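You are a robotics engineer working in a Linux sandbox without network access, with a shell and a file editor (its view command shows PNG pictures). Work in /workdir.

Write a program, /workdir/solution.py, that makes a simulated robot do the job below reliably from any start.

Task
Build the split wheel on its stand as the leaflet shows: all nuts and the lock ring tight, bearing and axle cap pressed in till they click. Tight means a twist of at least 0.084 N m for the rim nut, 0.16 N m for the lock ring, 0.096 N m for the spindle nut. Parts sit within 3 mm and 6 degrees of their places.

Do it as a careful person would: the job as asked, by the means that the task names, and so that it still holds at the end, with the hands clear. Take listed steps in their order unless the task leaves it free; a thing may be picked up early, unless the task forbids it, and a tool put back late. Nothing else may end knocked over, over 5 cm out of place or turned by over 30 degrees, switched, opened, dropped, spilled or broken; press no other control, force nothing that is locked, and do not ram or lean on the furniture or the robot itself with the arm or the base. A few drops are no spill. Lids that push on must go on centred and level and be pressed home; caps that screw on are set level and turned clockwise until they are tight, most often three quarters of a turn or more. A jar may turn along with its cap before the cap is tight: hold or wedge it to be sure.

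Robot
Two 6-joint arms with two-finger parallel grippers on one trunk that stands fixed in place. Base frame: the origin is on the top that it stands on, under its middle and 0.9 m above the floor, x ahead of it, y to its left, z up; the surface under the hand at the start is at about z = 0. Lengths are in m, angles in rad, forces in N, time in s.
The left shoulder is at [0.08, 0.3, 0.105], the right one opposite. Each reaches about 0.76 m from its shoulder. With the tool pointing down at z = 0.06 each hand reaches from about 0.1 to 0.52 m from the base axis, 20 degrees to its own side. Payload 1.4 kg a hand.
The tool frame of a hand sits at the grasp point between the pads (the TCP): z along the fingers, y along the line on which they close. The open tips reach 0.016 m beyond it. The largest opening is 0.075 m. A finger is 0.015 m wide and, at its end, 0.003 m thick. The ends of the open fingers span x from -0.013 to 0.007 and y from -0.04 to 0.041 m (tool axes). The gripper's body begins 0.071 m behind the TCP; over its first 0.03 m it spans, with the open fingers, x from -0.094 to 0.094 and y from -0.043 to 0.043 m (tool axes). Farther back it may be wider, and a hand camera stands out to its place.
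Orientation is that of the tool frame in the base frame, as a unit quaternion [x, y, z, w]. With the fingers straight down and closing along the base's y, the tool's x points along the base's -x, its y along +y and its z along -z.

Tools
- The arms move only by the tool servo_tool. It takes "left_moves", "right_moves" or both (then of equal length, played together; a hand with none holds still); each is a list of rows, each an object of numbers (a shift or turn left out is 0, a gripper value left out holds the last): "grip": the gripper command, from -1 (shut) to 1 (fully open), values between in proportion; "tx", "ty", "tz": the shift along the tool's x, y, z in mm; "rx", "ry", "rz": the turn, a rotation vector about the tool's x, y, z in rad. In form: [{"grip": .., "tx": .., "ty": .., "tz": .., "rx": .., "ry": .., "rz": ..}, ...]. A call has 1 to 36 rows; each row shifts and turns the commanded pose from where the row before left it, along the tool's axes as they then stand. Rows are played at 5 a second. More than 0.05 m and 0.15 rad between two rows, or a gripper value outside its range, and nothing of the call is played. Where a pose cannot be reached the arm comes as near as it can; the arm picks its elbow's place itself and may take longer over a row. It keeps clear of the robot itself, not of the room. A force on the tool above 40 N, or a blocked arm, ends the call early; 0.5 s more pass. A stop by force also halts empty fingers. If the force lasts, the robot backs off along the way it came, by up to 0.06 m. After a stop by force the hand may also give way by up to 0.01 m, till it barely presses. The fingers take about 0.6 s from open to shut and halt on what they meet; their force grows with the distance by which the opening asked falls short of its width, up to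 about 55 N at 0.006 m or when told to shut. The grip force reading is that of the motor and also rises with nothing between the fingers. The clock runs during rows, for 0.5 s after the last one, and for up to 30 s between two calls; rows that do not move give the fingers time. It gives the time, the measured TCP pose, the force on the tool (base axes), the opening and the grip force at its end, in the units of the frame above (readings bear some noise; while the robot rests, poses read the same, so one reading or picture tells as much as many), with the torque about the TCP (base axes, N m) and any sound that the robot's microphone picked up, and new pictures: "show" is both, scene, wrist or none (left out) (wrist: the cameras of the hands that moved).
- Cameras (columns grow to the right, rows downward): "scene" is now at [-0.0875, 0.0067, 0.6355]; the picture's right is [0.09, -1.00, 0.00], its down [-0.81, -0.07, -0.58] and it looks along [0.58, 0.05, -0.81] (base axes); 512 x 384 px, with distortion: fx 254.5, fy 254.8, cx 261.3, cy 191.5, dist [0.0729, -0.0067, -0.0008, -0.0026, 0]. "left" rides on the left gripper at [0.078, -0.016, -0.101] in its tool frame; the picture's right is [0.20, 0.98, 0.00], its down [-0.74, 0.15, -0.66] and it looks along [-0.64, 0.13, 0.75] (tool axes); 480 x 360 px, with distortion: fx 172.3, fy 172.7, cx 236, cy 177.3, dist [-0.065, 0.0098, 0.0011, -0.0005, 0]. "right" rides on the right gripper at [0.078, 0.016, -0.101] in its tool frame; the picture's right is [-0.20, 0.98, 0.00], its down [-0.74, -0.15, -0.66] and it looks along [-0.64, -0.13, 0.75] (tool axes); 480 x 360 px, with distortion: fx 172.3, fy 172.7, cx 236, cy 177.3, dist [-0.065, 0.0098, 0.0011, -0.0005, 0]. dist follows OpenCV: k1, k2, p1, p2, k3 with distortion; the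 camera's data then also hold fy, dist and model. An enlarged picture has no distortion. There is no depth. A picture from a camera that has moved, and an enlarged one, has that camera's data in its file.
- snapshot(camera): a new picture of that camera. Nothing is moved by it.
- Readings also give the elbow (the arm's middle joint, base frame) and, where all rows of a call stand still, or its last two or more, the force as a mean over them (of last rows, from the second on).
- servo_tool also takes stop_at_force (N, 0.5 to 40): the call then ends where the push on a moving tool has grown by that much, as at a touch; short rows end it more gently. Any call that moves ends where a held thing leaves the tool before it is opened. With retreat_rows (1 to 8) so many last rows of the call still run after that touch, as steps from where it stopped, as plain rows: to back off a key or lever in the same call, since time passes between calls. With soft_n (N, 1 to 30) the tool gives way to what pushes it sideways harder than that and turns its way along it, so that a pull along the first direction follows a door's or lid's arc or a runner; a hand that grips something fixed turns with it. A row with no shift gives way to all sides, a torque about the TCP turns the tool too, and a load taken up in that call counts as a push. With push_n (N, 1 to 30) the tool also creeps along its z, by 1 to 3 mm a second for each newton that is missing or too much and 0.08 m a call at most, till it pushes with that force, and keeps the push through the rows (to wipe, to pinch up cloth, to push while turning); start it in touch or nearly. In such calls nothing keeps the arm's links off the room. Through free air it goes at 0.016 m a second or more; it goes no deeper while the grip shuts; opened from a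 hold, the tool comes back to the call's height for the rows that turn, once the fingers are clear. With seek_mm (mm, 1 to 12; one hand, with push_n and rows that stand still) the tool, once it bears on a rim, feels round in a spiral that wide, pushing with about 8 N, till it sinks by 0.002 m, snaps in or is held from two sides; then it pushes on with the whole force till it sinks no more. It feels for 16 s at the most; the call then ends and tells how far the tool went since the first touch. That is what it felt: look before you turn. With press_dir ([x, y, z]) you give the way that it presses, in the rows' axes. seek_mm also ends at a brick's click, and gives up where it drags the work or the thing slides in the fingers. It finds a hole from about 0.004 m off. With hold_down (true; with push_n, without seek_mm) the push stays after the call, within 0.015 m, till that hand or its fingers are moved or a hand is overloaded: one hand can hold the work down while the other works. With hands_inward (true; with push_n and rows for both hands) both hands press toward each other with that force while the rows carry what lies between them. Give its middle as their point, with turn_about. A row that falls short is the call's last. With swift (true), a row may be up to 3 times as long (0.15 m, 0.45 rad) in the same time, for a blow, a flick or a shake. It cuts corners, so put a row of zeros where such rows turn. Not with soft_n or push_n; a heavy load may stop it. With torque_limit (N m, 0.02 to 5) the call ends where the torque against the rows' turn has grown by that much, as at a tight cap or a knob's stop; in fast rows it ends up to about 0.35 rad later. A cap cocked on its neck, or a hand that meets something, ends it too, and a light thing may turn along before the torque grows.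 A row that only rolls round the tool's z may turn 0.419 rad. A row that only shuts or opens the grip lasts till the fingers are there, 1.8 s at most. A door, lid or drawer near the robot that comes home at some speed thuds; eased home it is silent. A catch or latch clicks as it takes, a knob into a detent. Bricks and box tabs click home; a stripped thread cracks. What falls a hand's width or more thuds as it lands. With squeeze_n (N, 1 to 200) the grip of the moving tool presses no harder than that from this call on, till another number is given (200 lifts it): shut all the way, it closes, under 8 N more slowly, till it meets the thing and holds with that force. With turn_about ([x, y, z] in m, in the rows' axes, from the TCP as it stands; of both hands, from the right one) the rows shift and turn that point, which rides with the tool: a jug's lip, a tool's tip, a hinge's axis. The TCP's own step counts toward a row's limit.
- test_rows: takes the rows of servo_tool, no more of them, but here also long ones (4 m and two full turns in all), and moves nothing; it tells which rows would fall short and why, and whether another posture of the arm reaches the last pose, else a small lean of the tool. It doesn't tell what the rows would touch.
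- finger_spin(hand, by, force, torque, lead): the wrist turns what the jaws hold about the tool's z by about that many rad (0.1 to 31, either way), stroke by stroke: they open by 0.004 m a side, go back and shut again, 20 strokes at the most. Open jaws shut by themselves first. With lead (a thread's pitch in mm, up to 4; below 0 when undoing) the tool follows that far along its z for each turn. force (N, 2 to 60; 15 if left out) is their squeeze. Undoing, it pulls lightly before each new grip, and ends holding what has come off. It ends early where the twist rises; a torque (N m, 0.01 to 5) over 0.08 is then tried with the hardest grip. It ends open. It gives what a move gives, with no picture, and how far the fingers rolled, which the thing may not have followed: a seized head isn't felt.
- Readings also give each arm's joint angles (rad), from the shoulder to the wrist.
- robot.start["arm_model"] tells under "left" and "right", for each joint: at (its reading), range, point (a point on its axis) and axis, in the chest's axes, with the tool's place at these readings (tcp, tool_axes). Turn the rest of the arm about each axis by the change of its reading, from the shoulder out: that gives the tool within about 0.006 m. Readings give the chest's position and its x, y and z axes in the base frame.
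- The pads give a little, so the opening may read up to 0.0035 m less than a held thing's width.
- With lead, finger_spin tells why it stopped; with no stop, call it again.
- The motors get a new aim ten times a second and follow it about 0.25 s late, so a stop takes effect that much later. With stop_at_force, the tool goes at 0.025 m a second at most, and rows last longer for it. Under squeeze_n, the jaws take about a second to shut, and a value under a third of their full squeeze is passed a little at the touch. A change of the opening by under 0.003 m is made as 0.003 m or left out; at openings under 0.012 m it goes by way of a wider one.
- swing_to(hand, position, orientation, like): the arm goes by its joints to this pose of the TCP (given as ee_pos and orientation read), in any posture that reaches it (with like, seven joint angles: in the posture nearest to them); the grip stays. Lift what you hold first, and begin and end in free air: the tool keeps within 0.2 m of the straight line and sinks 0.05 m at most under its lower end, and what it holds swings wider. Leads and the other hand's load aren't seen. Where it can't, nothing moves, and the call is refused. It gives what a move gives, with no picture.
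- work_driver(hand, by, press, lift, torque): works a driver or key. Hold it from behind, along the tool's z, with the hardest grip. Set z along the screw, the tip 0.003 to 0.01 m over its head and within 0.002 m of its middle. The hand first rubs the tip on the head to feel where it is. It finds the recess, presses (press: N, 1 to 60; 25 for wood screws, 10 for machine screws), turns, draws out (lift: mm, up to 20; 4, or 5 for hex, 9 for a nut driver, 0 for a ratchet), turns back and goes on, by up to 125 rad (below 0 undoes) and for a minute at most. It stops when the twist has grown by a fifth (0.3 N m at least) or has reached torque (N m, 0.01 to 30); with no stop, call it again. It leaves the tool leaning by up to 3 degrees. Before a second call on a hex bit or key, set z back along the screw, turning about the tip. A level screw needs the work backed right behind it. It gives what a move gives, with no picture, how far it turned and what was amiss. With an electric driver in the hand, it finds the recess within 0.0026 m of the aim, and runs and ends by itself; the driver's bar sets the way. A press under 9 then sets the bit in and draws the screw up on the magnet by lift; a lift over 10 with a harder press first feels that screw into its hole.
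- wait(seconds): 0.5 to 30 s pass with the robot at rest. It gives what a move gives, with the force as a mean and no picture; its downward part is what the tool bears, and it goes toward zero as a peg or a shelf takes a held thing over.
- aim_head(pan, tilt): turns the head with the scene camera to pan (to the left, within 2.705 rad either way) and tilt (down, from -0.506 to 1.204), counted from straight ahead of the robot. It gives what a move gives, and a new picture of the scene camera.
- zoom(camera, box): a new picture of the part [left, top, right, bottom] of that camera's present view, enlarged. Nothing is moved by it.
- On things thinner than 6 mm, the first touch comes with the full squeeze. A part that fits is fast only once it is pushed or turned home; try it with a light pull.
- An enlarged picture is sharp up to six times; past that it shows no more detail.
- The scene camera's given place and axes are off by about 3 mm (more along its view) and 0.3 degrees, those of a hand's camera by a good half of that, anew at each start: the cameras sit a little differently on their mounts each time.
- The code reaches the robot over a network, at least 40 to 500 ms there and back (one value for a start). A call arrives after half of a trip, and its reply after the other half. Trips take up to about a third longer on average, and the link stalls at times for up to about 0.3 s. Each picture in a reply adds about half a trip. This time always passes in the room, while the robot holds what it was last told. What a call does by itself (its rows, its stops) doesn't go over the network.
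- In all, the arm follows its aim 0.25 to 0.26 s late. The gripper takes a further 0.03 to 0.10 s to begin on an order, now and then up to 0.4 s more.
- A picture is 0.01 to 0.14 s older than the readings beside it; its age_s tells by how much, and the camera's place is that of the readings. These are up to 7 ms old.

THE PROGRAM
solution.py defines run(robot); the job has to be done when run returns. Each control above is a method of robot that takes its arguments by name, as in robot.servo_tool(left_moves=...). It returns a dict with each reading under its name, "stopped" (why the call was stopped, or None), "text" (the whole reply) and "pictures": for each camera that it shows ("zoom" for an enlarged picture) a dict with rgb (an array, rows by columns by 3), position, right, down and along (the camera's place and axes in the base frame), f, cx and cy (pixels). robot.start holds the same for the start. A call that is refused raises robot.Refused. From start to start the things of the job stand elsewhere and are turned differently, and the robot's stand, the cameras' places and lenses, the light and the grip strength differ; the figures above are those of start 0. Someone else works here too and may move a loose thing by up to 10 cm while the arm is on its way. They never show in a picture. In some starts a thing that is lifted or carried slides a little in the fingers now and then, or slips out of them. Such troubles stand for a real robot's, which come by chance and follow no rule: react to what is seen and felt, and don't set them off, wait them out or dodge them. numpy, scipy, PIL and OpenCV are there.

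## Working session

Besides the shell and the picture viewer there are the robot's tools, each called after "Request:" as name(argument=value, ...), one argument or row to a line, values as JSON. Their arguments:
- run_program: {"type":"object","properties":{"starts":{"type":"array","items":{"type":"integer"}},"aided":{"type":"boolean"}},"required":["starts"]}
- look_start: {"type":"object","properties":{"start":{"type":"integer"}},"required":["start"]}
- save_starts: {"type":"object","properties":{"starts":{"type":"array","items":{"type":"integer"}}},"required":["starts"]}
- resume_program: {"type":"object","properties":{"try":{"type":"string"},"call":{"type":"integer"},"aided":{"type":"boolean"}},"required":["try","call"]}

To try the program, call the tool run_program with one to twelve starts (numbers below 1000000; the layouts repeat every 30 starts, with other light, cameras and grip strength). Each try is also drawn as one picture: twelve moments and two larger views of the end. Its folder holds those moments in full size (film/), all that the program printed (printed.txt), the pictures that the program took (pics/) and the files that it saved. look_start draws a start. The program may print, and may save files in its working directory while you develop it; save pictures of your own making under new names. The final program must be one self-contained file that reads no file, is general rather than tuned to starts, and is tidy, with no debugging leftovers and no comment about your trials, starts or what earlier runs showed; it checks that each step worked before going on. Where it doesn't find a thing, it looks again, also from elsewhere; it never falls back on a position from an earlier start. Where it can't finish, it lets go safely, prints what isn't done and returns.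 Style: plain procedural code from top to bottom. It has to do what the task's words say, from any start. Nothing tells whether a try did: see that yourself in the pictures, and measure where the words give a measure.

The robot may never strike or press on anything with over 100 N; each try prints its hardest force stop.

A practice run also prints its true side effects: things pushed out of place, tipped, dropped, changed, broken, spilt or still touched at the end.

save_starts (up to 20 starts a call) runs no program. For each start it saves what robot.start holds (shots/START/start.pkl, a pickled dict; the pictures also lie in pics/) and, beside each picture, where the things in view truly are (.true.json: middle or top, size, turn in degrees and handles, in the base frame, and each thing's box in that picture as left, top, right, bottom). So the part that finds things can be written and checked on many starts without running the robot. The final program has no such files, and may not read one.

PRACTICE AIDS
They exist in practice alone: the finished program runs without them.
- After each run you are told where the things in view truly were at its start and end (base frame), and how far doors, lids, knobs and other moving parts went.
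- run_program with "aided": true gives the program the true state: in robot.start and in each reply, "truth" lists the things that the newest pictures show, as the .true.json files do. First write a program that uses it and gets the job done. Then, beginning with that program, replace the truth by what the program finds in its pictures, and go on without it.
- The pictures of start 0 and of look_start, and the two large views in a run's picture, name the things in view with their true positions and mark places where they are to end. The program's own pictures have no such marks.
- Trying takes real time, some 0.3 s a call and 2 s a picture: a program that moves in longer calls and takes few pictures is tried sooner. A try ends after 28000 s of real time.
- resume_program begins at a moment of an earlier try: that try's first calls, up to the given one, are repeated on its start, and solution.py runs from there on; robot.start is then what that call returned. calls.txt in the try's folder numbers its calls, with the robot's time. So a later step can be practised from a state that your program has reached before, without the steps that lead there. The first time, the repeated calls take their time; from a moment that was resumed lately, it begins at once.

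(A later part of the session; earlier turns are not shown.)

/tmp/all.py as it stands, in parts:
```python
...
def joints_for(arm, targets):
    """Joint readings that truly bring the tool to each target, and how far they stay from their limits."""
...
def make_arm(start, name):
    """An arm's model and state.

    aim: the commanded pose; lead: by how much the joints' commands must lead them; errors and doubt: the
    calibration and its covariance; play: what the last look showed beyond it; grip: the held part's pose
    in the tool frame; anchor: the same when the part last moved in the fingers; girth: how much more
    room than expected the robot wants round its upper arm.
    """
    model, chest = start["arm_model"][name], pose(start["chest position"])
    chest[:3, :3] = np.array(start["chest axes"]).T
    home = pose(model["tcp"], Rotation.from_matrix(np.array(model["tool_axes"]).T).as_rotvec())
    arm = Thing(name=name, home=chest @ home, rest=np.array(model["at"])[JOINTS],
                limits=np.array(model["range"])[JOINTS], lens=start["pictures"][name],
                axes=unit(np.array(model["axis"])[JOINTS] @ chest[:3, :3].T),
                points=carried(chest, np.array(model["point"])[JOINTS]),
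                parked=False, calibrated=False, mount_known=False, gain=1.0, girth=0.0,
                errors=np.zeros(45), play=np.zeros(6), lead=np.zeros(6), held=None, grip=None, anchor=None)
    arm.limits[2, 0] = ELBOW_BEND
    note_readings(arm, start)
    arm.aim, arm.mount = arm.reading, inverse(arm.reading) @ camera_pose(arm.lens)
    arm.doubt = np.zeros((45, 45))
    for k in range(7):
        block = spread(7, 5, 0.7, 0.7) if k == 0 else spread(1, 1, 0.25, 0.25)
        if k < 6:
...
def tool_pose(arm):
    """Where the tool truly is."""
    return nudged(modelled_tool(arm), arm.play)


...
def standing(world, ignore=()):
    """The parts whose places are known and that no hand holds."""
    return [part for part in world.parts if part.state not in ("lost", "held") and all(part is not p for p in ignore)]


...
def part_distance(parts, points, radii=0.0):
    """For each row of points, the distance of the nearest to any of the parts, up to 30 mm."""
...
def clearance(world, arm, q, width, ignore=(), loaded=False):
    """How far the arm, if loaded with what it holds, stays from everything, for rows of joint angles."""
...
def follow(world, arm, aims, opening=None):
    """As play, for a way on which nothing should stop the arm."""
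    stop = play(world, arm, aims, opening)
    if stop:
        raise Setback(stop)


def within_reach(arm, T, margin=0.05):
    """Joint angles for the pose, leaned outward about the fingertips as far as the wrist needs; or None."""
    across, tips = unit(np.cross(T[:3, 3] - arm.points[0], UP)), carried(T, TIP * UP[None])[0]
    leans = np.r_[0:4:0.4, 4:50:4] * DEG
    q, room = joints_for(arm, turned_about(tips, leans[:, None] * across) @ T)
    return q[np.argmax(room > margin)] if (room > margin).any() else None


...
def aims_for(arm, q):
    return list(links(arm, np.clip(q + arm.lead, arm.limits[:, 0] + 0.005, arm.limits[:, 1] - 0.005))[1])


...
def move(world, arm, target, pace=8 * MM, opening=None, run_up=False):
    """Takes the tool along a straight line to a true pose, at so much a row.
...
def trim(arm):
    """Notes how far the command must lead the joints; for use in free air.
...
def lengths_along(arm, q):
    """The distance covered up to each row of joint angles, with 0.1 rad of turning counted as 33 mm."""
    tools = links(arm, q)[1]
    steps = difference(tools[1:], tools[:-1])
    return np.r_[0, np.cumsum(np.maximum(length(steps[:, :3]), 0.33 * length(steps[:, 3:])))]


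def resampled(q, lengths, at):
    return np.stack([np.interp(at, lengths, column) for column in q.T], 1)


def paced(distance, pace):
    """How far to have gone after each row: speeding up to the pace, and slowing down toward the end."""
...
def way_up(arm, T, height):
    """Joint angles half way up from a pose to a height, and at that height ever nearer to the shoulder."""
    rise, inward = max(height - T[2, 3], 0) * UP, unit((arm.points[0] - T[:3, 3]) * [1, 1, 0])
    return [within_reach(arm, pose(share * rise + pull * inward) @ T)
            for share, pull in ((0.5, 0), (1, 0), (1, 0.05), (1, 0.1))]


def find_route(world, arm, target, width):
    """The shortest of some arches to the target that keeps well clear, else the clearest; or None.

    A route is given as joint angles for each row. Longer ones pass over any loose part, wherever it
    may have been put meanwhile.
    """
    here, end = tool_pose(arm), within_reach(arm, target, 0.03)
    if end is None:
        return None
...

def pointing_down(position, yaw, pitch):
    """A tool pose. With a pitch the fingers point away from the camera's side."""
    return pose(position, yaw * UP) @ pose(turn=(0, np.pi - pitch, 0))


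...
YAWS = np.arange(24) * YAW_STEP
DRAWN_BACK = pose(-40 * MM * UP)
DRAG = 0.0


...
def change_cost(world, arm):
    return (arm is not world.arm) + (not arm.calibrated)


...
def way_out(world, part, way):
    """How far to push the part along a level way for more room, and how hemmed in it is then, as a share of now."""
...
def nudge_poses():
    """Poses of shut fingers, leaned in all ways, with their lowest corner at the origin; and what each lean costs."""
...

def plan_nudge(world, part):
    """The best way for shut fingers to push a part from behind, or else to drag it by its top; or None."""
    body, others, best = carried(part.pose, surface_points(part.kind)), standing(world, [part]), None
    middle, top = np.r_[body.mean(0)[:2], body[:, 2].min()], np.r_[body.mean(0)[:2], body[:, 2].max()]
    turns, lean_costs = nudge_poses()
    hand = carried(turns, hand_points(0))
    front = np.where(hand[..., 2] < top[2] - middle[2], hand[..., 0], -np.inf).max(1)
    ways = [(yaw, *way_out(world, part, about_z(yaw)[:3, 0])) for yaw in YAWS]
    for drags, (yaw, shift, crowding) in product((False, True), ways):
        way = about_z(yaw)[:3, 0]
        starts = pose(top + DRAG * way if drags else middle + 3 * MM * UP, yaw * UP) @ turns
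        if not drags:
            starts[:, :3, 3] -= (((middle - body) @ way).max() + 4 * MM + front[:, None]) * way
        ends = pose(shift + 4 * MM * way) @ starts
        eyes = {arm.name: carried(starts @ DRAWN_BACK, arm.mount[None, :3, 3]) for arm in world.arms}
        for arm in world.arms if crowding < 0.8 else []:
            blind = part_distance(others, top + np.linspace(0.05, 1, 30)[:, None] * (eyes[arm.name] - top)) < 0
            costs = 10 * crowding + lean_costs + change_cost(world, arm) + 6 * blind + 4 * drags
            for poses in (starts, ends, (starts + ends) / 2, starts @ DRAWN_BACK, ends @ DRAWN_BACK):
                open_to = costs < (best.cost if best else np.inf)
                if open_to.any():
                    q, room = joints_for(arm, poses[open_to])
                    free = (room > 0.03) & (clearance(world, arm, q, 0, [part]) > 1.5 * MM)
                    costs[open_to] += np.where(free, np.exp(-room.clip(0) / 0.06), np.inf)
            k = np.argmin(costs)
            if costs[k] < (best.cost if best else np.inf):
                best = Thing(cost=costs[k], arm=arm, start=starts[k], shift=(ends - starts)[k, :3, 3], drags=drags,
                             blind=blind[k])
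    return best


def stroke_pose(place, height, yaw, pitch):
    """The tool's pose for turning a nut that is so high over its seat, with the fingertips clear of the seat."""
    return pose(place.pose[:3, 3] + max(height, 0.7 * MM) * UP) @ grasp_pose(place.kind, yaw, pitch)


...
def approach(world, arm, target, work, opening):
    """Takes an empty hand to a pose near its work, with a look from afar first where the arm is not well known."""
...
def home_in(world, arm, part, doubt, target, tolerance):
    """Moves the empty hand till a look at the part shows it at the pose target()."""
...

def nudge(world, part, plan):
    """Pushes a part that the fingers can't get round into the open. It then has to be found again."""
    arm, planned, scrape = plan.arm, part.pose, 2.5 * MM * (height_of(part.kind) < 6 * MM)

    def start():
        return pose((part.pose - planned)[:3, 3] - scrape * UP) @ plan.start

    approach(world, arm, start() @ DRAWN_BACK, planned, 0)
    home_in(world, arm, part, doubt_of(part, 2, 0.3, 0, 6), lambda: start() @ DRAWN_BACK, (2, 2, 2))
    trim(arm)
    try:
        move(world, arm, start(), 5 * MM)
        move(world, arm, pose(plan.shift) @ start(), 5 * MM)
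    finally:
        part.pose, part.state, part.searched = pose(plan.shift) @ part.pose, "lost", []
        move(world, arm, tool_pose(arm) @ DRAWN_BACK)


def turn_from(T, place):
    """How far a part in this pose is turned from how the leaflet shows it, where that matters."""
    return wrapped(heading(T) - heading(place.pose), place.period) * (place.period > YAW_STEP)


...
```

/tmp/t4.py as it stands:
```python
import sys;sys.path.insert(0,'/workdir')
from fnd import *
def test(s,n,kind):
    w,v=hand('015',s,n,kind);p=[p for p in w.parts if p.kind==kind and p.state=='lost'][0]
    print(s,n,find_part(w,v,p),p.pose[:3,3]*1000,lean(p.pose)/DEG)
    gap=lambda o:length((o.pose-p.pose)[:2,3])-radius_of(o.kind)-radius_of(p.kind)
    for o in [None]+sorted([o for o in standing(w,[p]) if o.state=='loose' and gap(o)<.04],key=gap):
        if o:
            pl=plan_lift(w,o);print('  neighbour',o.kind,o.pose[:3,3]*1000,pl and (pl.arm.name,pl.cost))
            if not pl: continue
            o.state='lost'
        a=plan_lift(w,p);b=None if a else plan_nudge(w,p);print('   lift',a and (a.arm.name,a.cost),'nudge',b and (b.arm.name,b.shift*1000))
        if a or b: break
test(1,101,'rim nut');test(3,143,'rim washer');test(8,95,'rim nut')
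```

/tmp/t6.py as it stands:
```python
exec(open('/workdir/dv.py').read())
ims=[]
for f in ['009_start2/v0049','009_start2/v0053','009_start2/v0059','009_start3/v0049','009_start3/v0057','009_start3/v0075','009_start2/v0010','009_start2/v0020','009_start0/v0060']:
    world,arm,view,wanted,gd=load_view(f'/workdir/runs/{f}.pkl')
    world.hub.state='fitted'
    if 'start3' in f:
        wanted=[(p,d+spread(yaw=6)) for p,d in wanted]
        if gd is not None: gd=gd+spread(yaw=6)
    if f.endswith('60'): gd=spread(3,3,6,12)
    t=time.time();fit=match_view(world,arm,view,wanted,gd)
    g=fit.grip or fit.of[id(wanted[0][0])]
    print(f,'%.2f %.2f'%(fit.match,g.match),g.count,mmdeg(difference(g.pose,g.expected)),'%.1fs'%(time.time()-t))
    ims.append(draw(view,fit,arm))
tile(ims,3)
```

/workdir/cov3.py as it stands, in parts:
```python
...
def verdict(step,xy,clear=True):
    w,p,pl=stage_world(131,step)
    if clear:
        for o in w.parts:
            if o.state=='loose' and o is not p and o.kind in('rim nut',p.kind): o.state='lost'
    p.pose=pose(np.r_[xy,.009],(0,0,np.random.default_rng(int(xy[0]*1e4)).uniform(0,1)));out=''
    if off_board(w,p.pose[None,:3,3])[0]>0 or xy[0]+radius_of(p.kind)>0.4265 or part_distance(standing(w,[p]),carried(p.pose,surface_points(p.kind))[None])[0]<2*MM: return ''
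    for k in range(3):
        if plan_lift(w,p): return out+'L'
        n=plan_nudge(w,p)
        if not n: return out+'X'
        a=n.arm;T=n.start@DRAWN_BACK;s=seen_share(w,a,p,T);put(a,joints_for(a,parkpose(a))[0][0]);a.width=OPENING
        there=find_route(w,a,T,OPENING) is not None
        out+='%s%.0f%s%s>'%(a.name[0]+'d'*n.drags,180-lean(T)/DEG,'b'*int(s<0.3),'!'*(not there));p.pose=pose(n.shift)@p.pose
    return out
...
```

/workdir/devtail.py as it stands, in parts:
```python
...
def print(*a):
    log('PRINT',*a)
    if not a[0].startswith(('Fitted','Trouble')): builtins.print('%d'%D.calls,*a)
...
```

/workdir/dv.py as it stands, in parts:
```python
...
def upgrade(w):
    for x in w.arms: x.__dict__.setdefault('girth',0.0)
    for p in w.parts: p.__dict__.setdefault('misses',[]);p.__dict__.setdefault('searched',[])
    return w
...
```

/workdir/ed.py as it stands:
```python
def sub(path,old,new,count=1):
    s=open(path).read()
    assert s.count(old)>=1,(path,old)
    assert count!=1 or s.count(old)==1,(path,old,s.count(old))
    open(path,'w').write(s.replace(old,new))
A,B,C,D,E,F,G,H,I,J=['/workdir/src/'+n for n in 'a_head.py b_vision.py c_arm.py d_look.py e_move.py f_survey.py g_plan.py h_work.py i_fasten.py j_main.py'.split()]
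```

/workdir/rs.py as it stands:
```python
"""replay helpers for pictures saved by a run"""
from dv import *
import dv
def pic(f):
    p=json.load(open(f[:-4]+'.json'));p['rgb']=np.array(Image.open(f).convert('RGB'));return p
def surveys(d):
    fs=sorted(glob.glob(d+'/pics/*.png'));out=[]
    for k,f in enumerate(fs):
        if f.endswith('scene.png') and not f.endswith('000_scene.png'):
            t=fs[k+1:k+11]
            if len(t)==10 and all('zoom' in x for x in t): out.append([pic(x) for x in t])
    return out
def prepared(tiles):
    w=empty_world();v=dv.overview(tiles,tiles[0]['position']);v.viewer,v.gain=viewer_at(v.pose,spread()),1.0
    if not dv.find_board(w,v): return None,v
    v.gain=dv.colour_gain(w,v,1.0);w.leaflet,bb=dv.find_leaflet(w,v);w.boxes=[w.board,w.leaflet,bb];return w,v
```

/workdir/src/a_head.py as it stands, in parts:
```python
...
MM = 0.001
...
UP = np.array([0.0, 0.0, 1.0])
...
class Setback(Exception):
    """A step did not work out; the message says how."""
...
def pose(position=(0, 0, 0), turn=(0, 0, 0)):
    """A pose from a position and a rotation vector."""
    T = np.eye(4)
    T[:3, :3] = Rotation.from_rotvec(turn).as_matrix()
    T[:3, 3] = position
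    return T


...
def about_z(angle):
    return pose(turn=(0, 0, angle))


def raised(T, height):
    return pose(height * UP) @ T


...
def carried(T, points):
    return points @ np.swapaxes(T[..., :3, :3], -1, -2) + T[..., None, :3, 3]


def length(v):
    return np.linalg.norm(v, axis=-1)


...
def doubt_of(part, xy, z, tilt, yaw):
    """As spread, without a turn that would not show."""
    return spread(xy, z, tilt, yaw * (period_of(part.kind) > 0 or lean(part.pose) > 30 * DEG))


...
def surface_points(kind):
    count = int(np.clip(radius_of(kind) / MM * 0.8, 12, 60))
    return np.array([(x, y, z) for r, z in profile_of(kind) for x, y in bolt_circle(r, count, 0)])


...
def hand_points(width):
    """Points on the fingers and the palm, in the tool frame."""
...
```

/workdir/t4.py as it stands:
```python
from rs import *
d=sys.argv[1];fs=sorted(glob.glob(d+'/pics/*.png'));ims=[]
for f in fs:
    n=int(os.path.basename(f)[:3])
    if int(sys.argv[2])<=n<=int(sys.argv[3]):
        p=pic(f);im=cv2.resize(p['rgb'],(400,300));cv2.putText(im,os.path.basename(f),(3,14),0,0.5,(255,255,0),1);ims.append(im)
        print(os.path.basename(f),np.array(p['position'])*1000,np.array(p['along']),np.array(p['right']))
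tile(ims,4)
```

```bash
cd /workdir && python3 - <<'E'
exec(open('ed.py').read())
s=open(G).read();a=s.index('def plan_nudge');b=s.index('def stroke_pose')
s=s[:a]+'''def plan_nudge(world, part):
    """The best way for shut fingers to push a part from behind, or else to drag it by its top; or None.

    They come along their own axis to a start just over the floor or the top, and sink from there if they must touch it.
    """
    body, others, best = carried(part.pose, surface_points(part.kind)), standing(world, [part]), None
    middle, height = np.r_[body.mean(0)[:2], body[:, 2].min()], np.ptp(body[:, 2])
    (turns, lean_costs), top = nudge_poses(), middle + height * UP
    hand = carried(turns, hand_points(0))
    front = np.where(hand[..., 2] < height, hand[..., 0], -np.inf).max(1, keepdims=True)
    ways = [(yaw, *way_out(world, part, about_z(yaw)[:3, 0])) for yaw in YAWS]
    for drags, (yaw, shift, crowding), arm in product((False, True), [w for w in ways if w[2] < 0.8], world.arms):
        way, starts = about_z(yaw)[:3, 0], pose((top if drags else middle) + 3 * MM * UP, yaw * UP) @ turns
        starts[:, :3, 3] -= 0 if drags else (((middle - body) @ way).max() + 4 * MM + front) * way
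        ends, eyes = pose(shift + 4 * MM * way) @ starts, carried(starts @ DRAWN_BACK, arm.mount[None, :3, 3])
        blind = part_distance(others, top + np.linspace(0.05, 1, 30)[:, None] * (eyes - top)) < 0
        costs = 10 * crowding + lean_costs + change_cost(world, arm) + 6 * blind + 4 * drags
        least = best.cost if best else np.inf
        for poses in (starts, ends, (starts + ends) / 2, starts @ DRAWN_BACK, ends @ DRAWN_BACK):
            if (open_to := costs < least).any():
                q, room = joints_for(arm, poses[open_to])
                free = (room > 0.03) & (clearance(world, arm, q, 0, [part]) > 1.5 * MM)
                costs[open_to] += np.where(free, np.exp(-room.clip(0) / 0.06), np.inf)
        k = np.argmin(costs)
        if costs[k] < least and find_route(world, arm, starts[k] @ DRAWN_BACK, arm.width) is not None:
            best = Thing(cost=costs[k], arm=arm, start=starts[k], shift=(ends - starts)[k, :3, 3], blind=blind[k],
                         sink=6 * MM if drags else 3.5 * MM * (height < 6 * MM))
    return best


'''+s[b:]
s=s.replace("DRAG = 0.0\n","")
open(G,'w').write(s)
s=open(H).read();a=s.index('def nudge(');b=s.index('def turn_from')
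s=s[:a]+'''def nudge(world, part, plan):
    """Shifts a part that the fingers can't get round into the open. It then has to be found again."""
    arm, planned = plan.arm, part.pose

    def start():
        return pose((part.pose - planned)[:3, 3]) @ plan.start

    approach(world, arm, start() @ DRAWN_BACK, planned, 0)
    part.state = "lost" if plan.blind else "loose"
    home_in(world, arm, part, doubt_of(part, 2, 0.3, 0, 6), lambda: start() @ DRAWN_BACK, (2, 2, 2))
    trim(arm)
    try:
        move(world, arm, start(), 5 * MM)
        move(world, arm, raised(start(), -plan.sink))
        move(world, arm, pose(plan.shift - plan.sink * UP) @ start(), 5 * MM)
    finally:
        part.pose, part.state, part.searched = pose(plan.shift) @ part.pose, "lost", []
        move(world, arm, raised(tool_pose(arm), plan.sink / 2) @ DRAWN_BACK)


'''+s[b:]
open(H,'w').write(s)
s=open(E).read();a=s.index('def find_route');b=s.index('def pointing_down')
s=s[:a]+'''def clearest(world, arm, ways, width):
    """Of ways through stops to one end: the shortest that keeps well clear, else the clearest; or None.

    Stops are joint angles, and so are the rows of the route that is returned.
    """
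    routes = [np.vstack([np.linspace(a, b, 12) for a, b in zip([arm.q, *stops], stops)]) for stops in ways]
    best, least = None, -np.inf
    for q, lengths in sorted([(q, lengths_along(arm, q)) for q in routes], key=lambda route: route[1][-1]):
        q = resampled(q, lengths, np.r_[0, paced(lengths[-1], (40 if arm.held else 46) * MM)])
        lengths = lengths_along(arm, q)
        at = np.linspace(0, lengths[-1], int(lengths[-1] / (12 * MM)) + 2)
        gaps = clearance(world, arm, resampled(q, lengths, at), width, loaded=True)
        needed = np.minimum.reduce([gaps[0] + 0.25 * at - 2 * MM, gaps[-1] + 0.25 * at[::-1] - 2 * MM,
                                    np.full(len(at), (16 if arm.calibrated else 28) * MM)])
        spare = (gaps - needed).min()
        if spare > 0:
            return q[1:]
        if spare > least + MM and gaps.min() > min(gaps[0], gaps[-1], 6 * MM) - 2 * MM:
            best, least = q[1:], spare
    return best


def find_route(world, arm, target, width):
    """The best of some arches to the target, or None.

    Longer ones pass over any loose part, wherever it may have been put meanwhile.
    """
    here, end, arches = tool_pose(arm), within_reach(arm, target, 0.03), []
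    if end is None:
        return None
    for height in np.arange(0.085 if length((target - here)[:2, 3]) > 0.03 else 0.035, 0.28, 0.025):
        up, down = way_up(arm, here, height), way_up(arm, target, height)
        arches += [[up[0], up[k], down[k], down[0], end] for k in range(1, 4)]
    return clearest(world, arm, [stops for stops in arches if all(q is not None for q in stops)], width)


def travel(world, arm, target, opening=None):
    """Takes the tool through free air to a true pose; out of a tight spot, first back the way it came."""
    route = find_route(world, arm, target, max(arm.width, opening or 0))
    if route is None and (back := clearest(world, arm, arm.ways_back, arm.width)) is not None:
        arm.ways_back = []
        follow(world, arm, aims_for(arm, back))
        route = find_route(world, arm, target, max(arm.width, opening or 0))
    if route is None:
        raise Setback("there is no free way for the arm")
    arm.play, arm.lead, arm.ways_back = np.zeros(6), arm.lead * bool(arm.held), [route[len(route) // 2:][::-1]]
    follow(world, arm, aims_for(arm, route), opening)


'''+s[b:]
open(E,'w').write(s)
sub(C,"gain=1.0, girth=0.0,","gain=1.0, girth=0.0, ways_back=[],")
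sub(C,"""room than expected the robot wants round its upper arm.
""","""room than expected the robot wants round its upper arm; ways_back: the end of its last route, backward.
""")
E
sed -i "s/'d'\*n.drags/'d'*int(n.sink>0.005)/" cov3.py; sed -i "s/x.__dict__.setdefault('girth',0.0)/x.__dict__.setdefault('girth',0.0);x.__dict__.setdefault('ways_back',[])/" dv.py; grep -n "zoom" runs/022_start143/calls.txt | wc -l; python3 - <<'E'
import glob,json,os
import numpy as np
for s in (143,152):
    fs=sorted(glob.glob(f'/workdir/runs/022_start{s}/pics/*.json'));print(s,len(fs),[os.path.basename(f)[:-5] for f in fs][-110:])
E
```

```text
316
143 320 ['589_zoom', '594_zoom', '599_zoom', '603_zoom', '607_zoom', '615_zoom', '617_zoom', '619_zoom', '621_zoom', '623_zoom', '625_zoom', '629_zoom', '631_zoom', '633_zoom', '635_zoom', '637_zoom', '639_zoom', '641_zoom', '643_zoom', '646_zoom', '648_zoom', '650_zoom', '652_zoom', '654_zoom', '656_zoom', '659_zoom', '662_zoom', '664_zoom', '669_zoom', '671_zoom', '674_zoom', '676_zoom', '678_zoom', '680_zoom', '682_zoom', '684_zoom', '686_zoom', '689_zoom', '691_zoom', '694_zoom', '696_zoom', '698_zoom', '700_zoom', '703_zoom', '705_zoom', '707_zoom', '709_zoom', '711_zoom', '713_zoom', '715_zoom', '718_zoom', '721_zoom', '722_zoom', '724_zoom', '734_zoom', '736_zoom', '738_zoom', '741_zoom', '743_zoom', '745_zoom', '747_zoom', '749_zoom', '751_zoom', '754_zoom', '756_zoom', '758_zoom', '761_zoom', '763_zoom', '765_zoom', '767_zoom', '769_zoom', '771_zoom', '775_zoom', '777_zoom', '779_zoom', '782_zoom', '784_zoom', '786_zoom', '788_zoom', '790_zoom', '792_zoom', '796_zoom', '798_zoom', '800_zoom', '802_zoom', '811_zoom', '821_zoom', '830_zoom', '835_zoom', '837_zoom', '839_zoom', '842_zoom', '844_zoom', '849_zoom', '853_zoom', '861_zoom',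 '863_zoom', '865_zoom', '868_zoom', '870_zoom', '872_zoom', '874_zoom', '876_zoom', '878_zoom', '881_zoom', '883_zoom', '885_zoom', '887_zoom', '889_zoom', '896_zoom']
152 307 ['550_zoom', '552_zoom', '554_zoom', '555_zoom', '558_zoom', '560_zoom', '562_zoom', '564_zoom', '568_zoom', '570_zoom', '572_zoom', '585_zoom', '588_zoom', '590_zoom', '593_zoom', '595_zoom', '597_zoom', '600_zoom', '604_zoom', '612_zoom', '615_zoom', '617_zoom', '619_zoom', '621_zoom', '623_zoom', '626_zoom', '630_zoom', '632_zoom', '637_zoom', '639_zoom', '642_zoom', '644_zoom', '646_zoom', '648_zoom', '650_zoom', '652_zoom', '655_zoom', '657_zoom', '660_zoom', '662_zoom', '664_zoom', '666_zoom', '668_zoom', '670_zoom', '672_zoom', '675_zoom', '677_zoom', '679_zoom', '681_zoom', '683_zoom', '685_zoom', '688_zoom', '690_zoom', '693_zoom', '696_zoom', '698_zoom', '699_zoom', '701_zoom', '703_zoom', '705_zoom', '713_zoom', '715_zoom', '717_zoom', '720_zoom', '722_zoom', '725_zoom', '727_zoom', '729_zoom', '732_zoom', '734_zoom', '736_zoom', '739_zoom', '741_zoom', '743_zoom', '745_zoom', '747_zoom', '749_zoom', '752_zoom', '754_zoom', '756_zoom', '758_zoom', '761_zoom', '763_zoom', '765_zoom', '767_zoom', '770_zoom', '772_zoom', '776_zoom', '778_zoom', '780_zoom', '783_zoom', '785_zoom', '792_zoom', '802_zoom', '807_zoom', '811_zoom', '817_zoom', '819_zoom', '821_zoom', '823_zoom', '826_zoom', '828_zoom', '830_zoom', '832_zoom', '834_zoom', '838_zoom', '840_zoom', '842_zoom', '844_zoom', '852_zoom']
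```

```bash
cd /workdir && python3 t4.py runs/022_start143 664 724 | cut -c1-60 | tr '\n' ';'; python3 -c "
from PIL import Image
im=Image.open('/tmp/m.png');print(im.size);im.resize((im.width*3//4,im.height*3//4)).save('/tmp/m1.png')"; python3 t4.py runs/022_start152 637 705 | cut -c1-60 | tr '\n' ';'; python3 -c "
from PIL import Image
im=Image.open('/tmp/m.png');print(im.size);im.resize((im.width*3//4,im.height*3//4)).save('/tmp/m2.png')"
```

```text
664_zoom.png [173.3 247.  142.8] [ 0.76 -0.12 -0.63] [ 0.15 ;669_zoom.png [172.2 244.5 153.5] [ 0.8  -0.1  -0.59] [0.14 0;671_zoom.png [174.5 245.7 132.3] [ 0.8  -0.11 -0.59] [0.15 0;674_zoom.png [174.2 245.8 159.2] [ 0.8  -0.11 -0.59] [0.15 0;676_zoom.png [226.  146.2 265.9] [ 0.75 -0.32 -0.58] [0.39 0;678_zoom.png [221.5 143.1 263.8] [ 0.75 -0.31 -0.58] [0.39 0;680_zoom.png [225.1 146.  262.2] [ 0.75 -0.31 -0.58] [0.39 0;682_zoom.png [222.6 144.8 264. ] [ 0.75 -0.31 -0.58] [0.39 0;684_zoom.png [224.2 144.9 253.1] [ 0.75 -0.31 -0.58] [0.39 0;686_zoom.png [224.1 145.2 200.1] [ 0.75 -0.31 -0.58] [0.39 0;689_zoom.png [221.7 143.4 246.2] [ 0.76 -0.3  -0.58] [ 0.37 ;691_zoom.png [ 133.4 -385.   257.6] [ 0.29 -0.7  -0.65] [0.9;694_zoom.png [138.7  30.2 230. ] [ 0.75  0.28 -0.6 ] [-0.32 ;696_zoom.png [283.4 -95.6 231.3] [ 0.14  0.77 -0.62] [-0.97 ;698_zoom.png [ 288.  -152.8  103.8] [ 0.15  0.91 -0.38] [-0.;700_zoom.png [ 290.5 -149.5   79.5] [ 0.16  0.91 -0.38] [-0.;703_zoom.png [ 289.  -150.8  102.1] [ 0.15  0.91 -0.39] [-0.;705_zoom.png [240.1 -13.3 215.1] [ 0.59  0.72 -0.37] [-0.73 ;707_zoom.png [237.6  -9.3 211. ] [ 0.59  0.7  -0.4 ] [-0.73 ;709_zoom.png [241.1 -11.6 212.4] [ 0.59  0.71 -0.39] [-0.73 ;711_zoom.png [241.4 -11.5 204.1] [ 0.59  0.72 -0.38] [-0.73 ;713_zoom.png [241.8 -11.2 201. ] [ 0.58  0.71 -0.4 ] [-0.74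 ;715_zoom.png [242.5 -12.1 176. ] [ 0.58  0.72 -0.39] [-0.74 ;718_zoom.png [241.4 -11.8 214.6] [ 0.57  0.73 -0.38] [-0.74 ;721_zoom.png [242.2 132.3 256.2] [ 0.65 -0.25 -0.71] [0.39 0;722_zoom.png [242.6 132.5 256.1] [ 0.65 -0.25 -0.71] [0.39 0;724_zoom.png [243.5 132.5 223.1] [ 0.64 -0.26 -0.72] [0.4  0;(1600, 2100)
637_zoom.png [205.  240.1 156.2] [ 0.81 -0.07 -0.58] [ 0.04 ;639_zoom.png [207.9 244.2 131.6] [ 0.81 -0.08 -0.59] [ 0.06 ;642_zoom.png [207.9 245.6 156.8] [ 0.8  -0.08 -0.59] [ 0.06 ;644_zoom.png [233.9 163.5 266.1] [ 0.66 -0.48 -0.58] [ 0.54 ;646_zoom.png [227.1 162.3 264. ] [ 0.66 -0.48 -0.58] [ 0.55 ;648_zoom.png [231.2 165.6 265.7] [ 0.66 -0.48 -0.58] [ 0.54 ;650_zoom.png [230.5 164.4 261.2] [ 0.66 -0.48 -0.58] [ 0.55 ;652_zoom.png [229.1 164.3 264.1] [ 0.66 -0.48 -0.58] [ 0.54 ;655_zoom.png [230.1 164.1 253.5] [ 0.66 -0.48 -0.58] [ 0.54 ;657_zoom.png [230.3 163.2 199.4] [ 0.66 -0.48 -0.58] [ 0.54 ;660_zoom.png [228.1 161.5 246.1] [ 0.66 -0.48 -0.58] [ 0.53 ;662_zoom.png [ 133.6 -383.3  257. ] [ 0.29 -0.7  -0.65] [0.9;664_zoom.png [144.   26.4 231.8] [ 0.75  0.28 -0.61] [-0.32 ;666_zoom.png [278.6 -82.8 230.4] [ 0.14  0.8  -0.58] [-0.98 ;668_zoom.png [ 286.9 -140.8  105.1] [ 0.14  0.93 -0.33] [-0.;670_zoom.png [ 292.5 -140.1   79.3] [ 0.14  0.93 -0.33] [-0.;672_zoom.png [ 288.6 -139.3   79.8] [ 0.14  0.93 -0.33] [-0.;675_zoom.png [ 287.  -141.   100.9] [ 0.13  0.93 -0.34] [-0.;677_zoom.png [235.4  -2.8 219.8] [ 0.58  0.75 -0.33] [-0.76 ;679_zoom.png [232.6   0.4 212.1] [ 0.58  0.74 -0.34] [-0.75 ;681_zoom.png [236.7  -2.6 211.4] [ 0.58  0.74 -0.34] [-0.75 ;683_zoom.png [236.4  -1.3 214.6] [ 0.58  0.74 -0.34] [-0.76 ;685_zoom.png [236.2  -1.7 207.5] [ 0.58  0.75 -0.32] [-0.76 ;688_zoom.png [238.   -2.2 206.5] [ 0.57  0.75 -0.34] [-0.76 ;690_zoom.png [237.1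  -1.7 177.5] [ 0.57  0.75 -0.33] [-0.76 ;693_zoom.png [237.   -3.4 215.3] [ 0.57  0.75 -0.34] [-0.76 ;696_zoom.png [236.1 124.5 258.1] [ 0.64 -0.22 -0.74] [ 0.29 ;698_zoom.png [242.4 124.7 259.4] [ 0.63 -0.21 -0.75] [ 0.3  ;699_zoom.png [242.3 124.6 259.4] [ 0.62 -0.21 -0.75] [ 0.3  ;701_zoom.png [240.9 124.6 229.4] [ 0.62 -0.21 -0.76] [ 0.3  ;703_zoom.png [240.5 122.5 229.8] [ 0.62 -0.21 -0.76] [ 0.3  ;705_zoom.png [241.1 122.1 229.6] [ 0.61 -0.21 -0.76] [ 0.3  ;(1600, 2400)
```

View /tmp/m1.png

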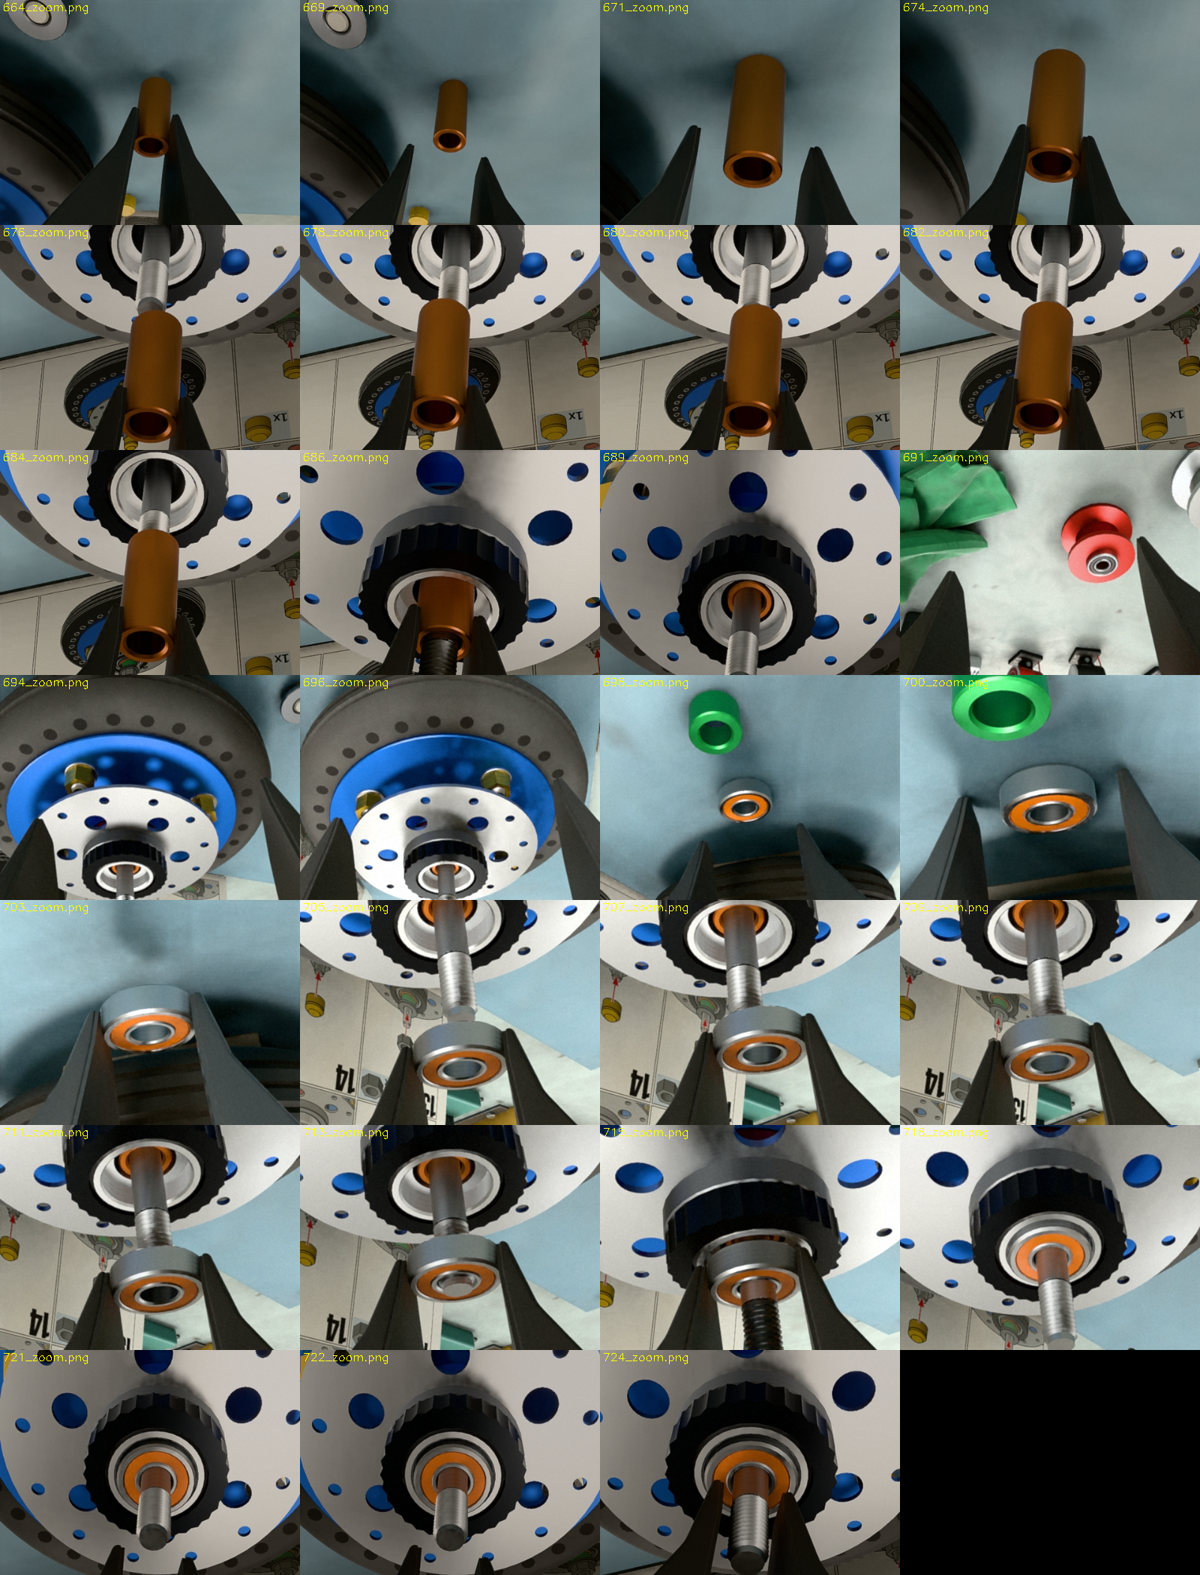

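View /tmp/m2.png

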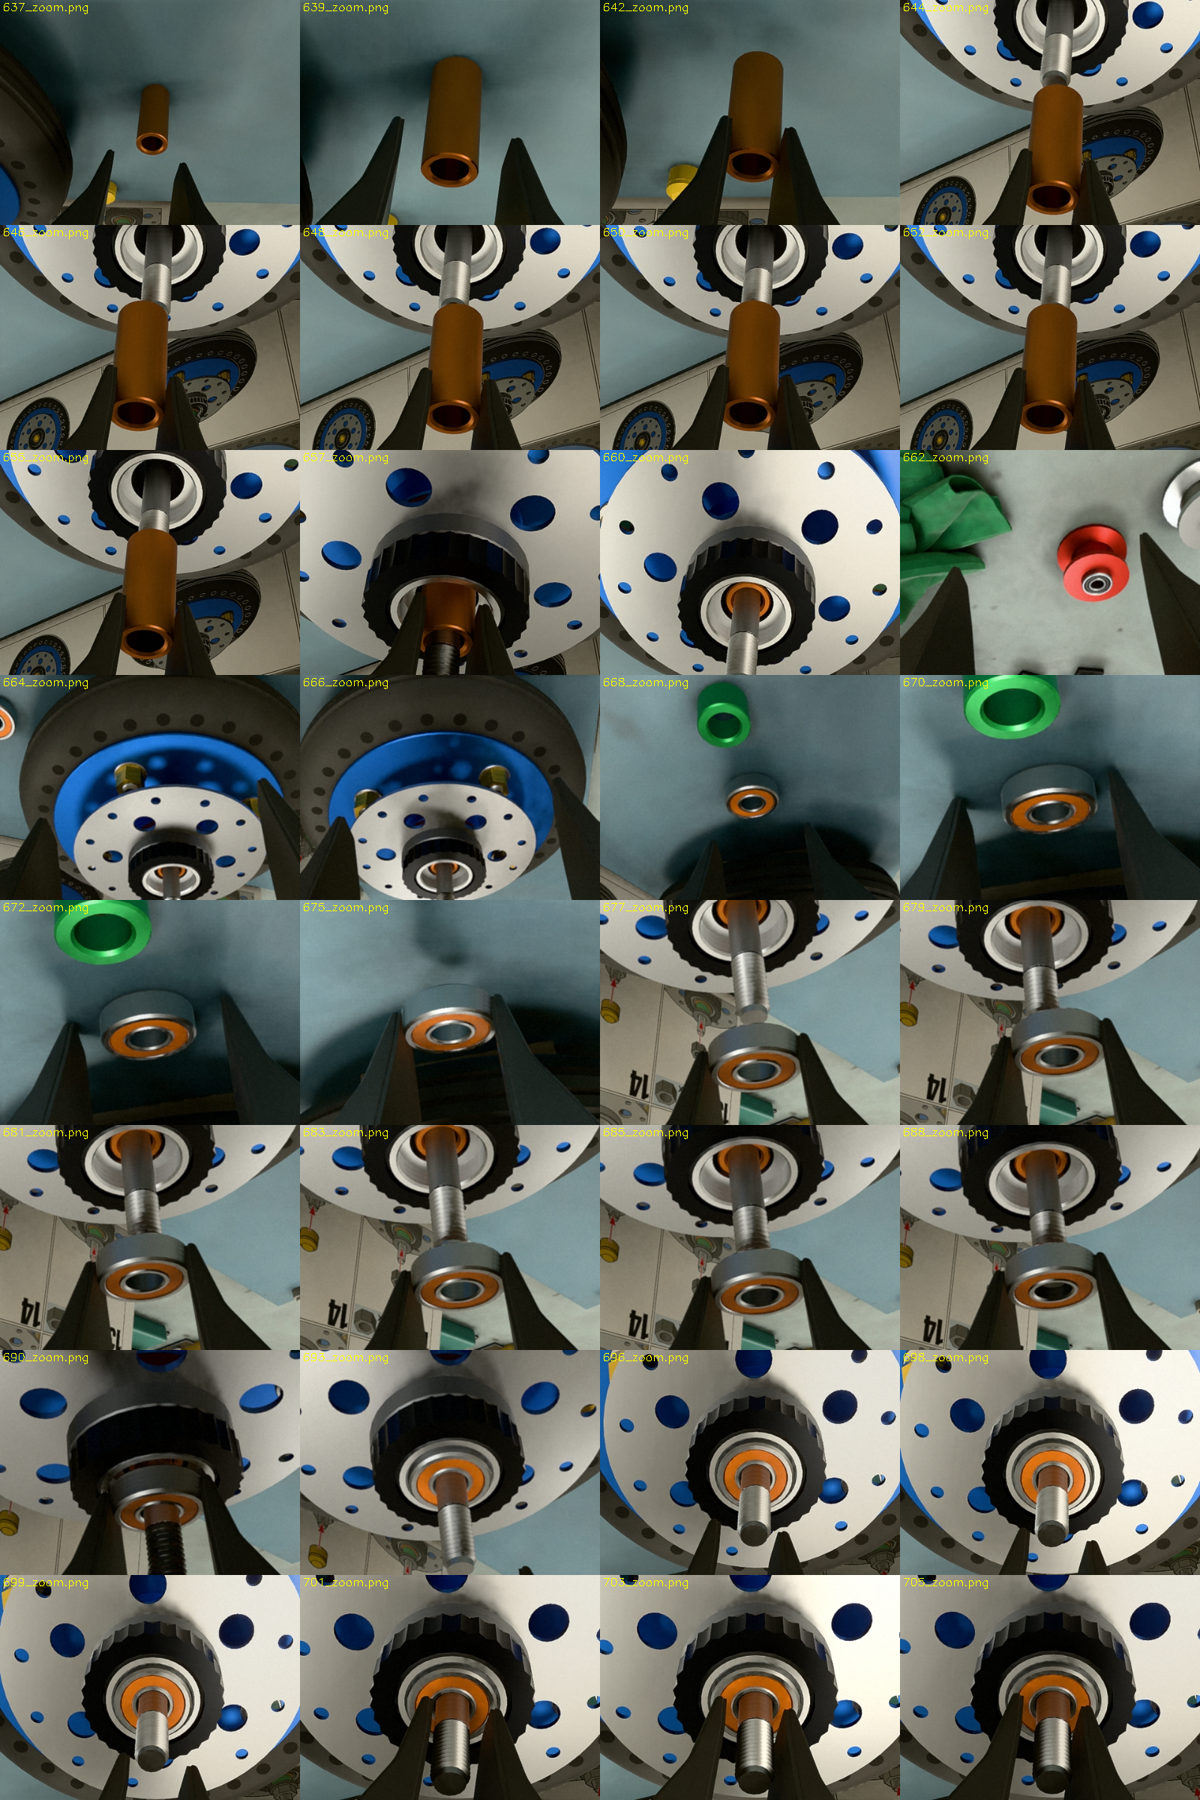

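```bash
cd /workdir && python3 t4.py runs/022_start143 615 662 | cut -c1-35 | tr '\n' ';'; cp /tmp/m.png /tmp/a.png; python3 t4.py runs/022_start152 612 632 | cut -c1-35 | tr '\n' ';'; python3 -c "
from PIL import Image
a,b=Image.open('/tmp/a.png'),Image.open('/tmp/m.png');im=Image.new('RGB',(1600,a.height+b.height));im.paste(a,(0,0));im.paste(b,(0,a.height));im.resize((im.width*2//3,im.height*2//3)).save('/tmp/m1.png')"
```

```text
615_zoom.png [223.3  96.5 225.9] [ ;617_zoom.png [190.4 -60.7 162.7] [ ;619_zoom.png [186.2 -61.4 133.5] [ ;621_zoom.png [184.5 -62.3 135.2] [ ;623_zoom.png [189.5 -61.7 140.9] [ ;625_zoom.png [187.7 -60.3 132.5] [ ;629_zoom.png [188.2 -59.7 157.9] [ ;631_zoom.png [219.4 147.8 259.1] [ ;633_zoom.png [222.  148.  258.6] [ ;635_zoom.png [220.4 148.  258.8] [ ;637_zoom.png [221.3 147.8 248.4] [ ;639_zoom.png [221.2 147.1 196.5] [ ;641_zoom.png [220.  146.9 195.8] [ ;643_zoom.png [220.1 146.  196.1] [ ;646_zoom.png [220.1 147.1 261.3] [ ;648_zoom.png [219.6 146.9 257.2] [ ;650_zoom.png [218.8 148.2 253. ] [ ;652_zoom.png [220.5 146.6 248.8] [ ;654_zoom.png [219.6 145.7 196.4] [ ;656_zoom.png [218.5 145.1 195.3] [ ;659_zoom.png [229.  145.  205.9] [ ;662_zoom.png [176.8 247.9 164.2] [ ;612_zoom.png [238.4 114.7 242.3] [ ;615_zoom.png [203.3 -51.9 162.1] [ ;617_zoom.png [200.2 -50.  136.8] [ ;619_zoom.png [198.9 -53.4 138. ] [ ;621_zoom.png [204.3 -51.4 140.3] [ ;623_zoom.png [204.  -50.7 133.5] [ ;626_zoom.png [207.3 -49.8 157.2] [ ;630_zoom.png [195.7 240.1 146.4] [ ;632_zoom.png [206.5 244.9 134.6] [ ;
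```

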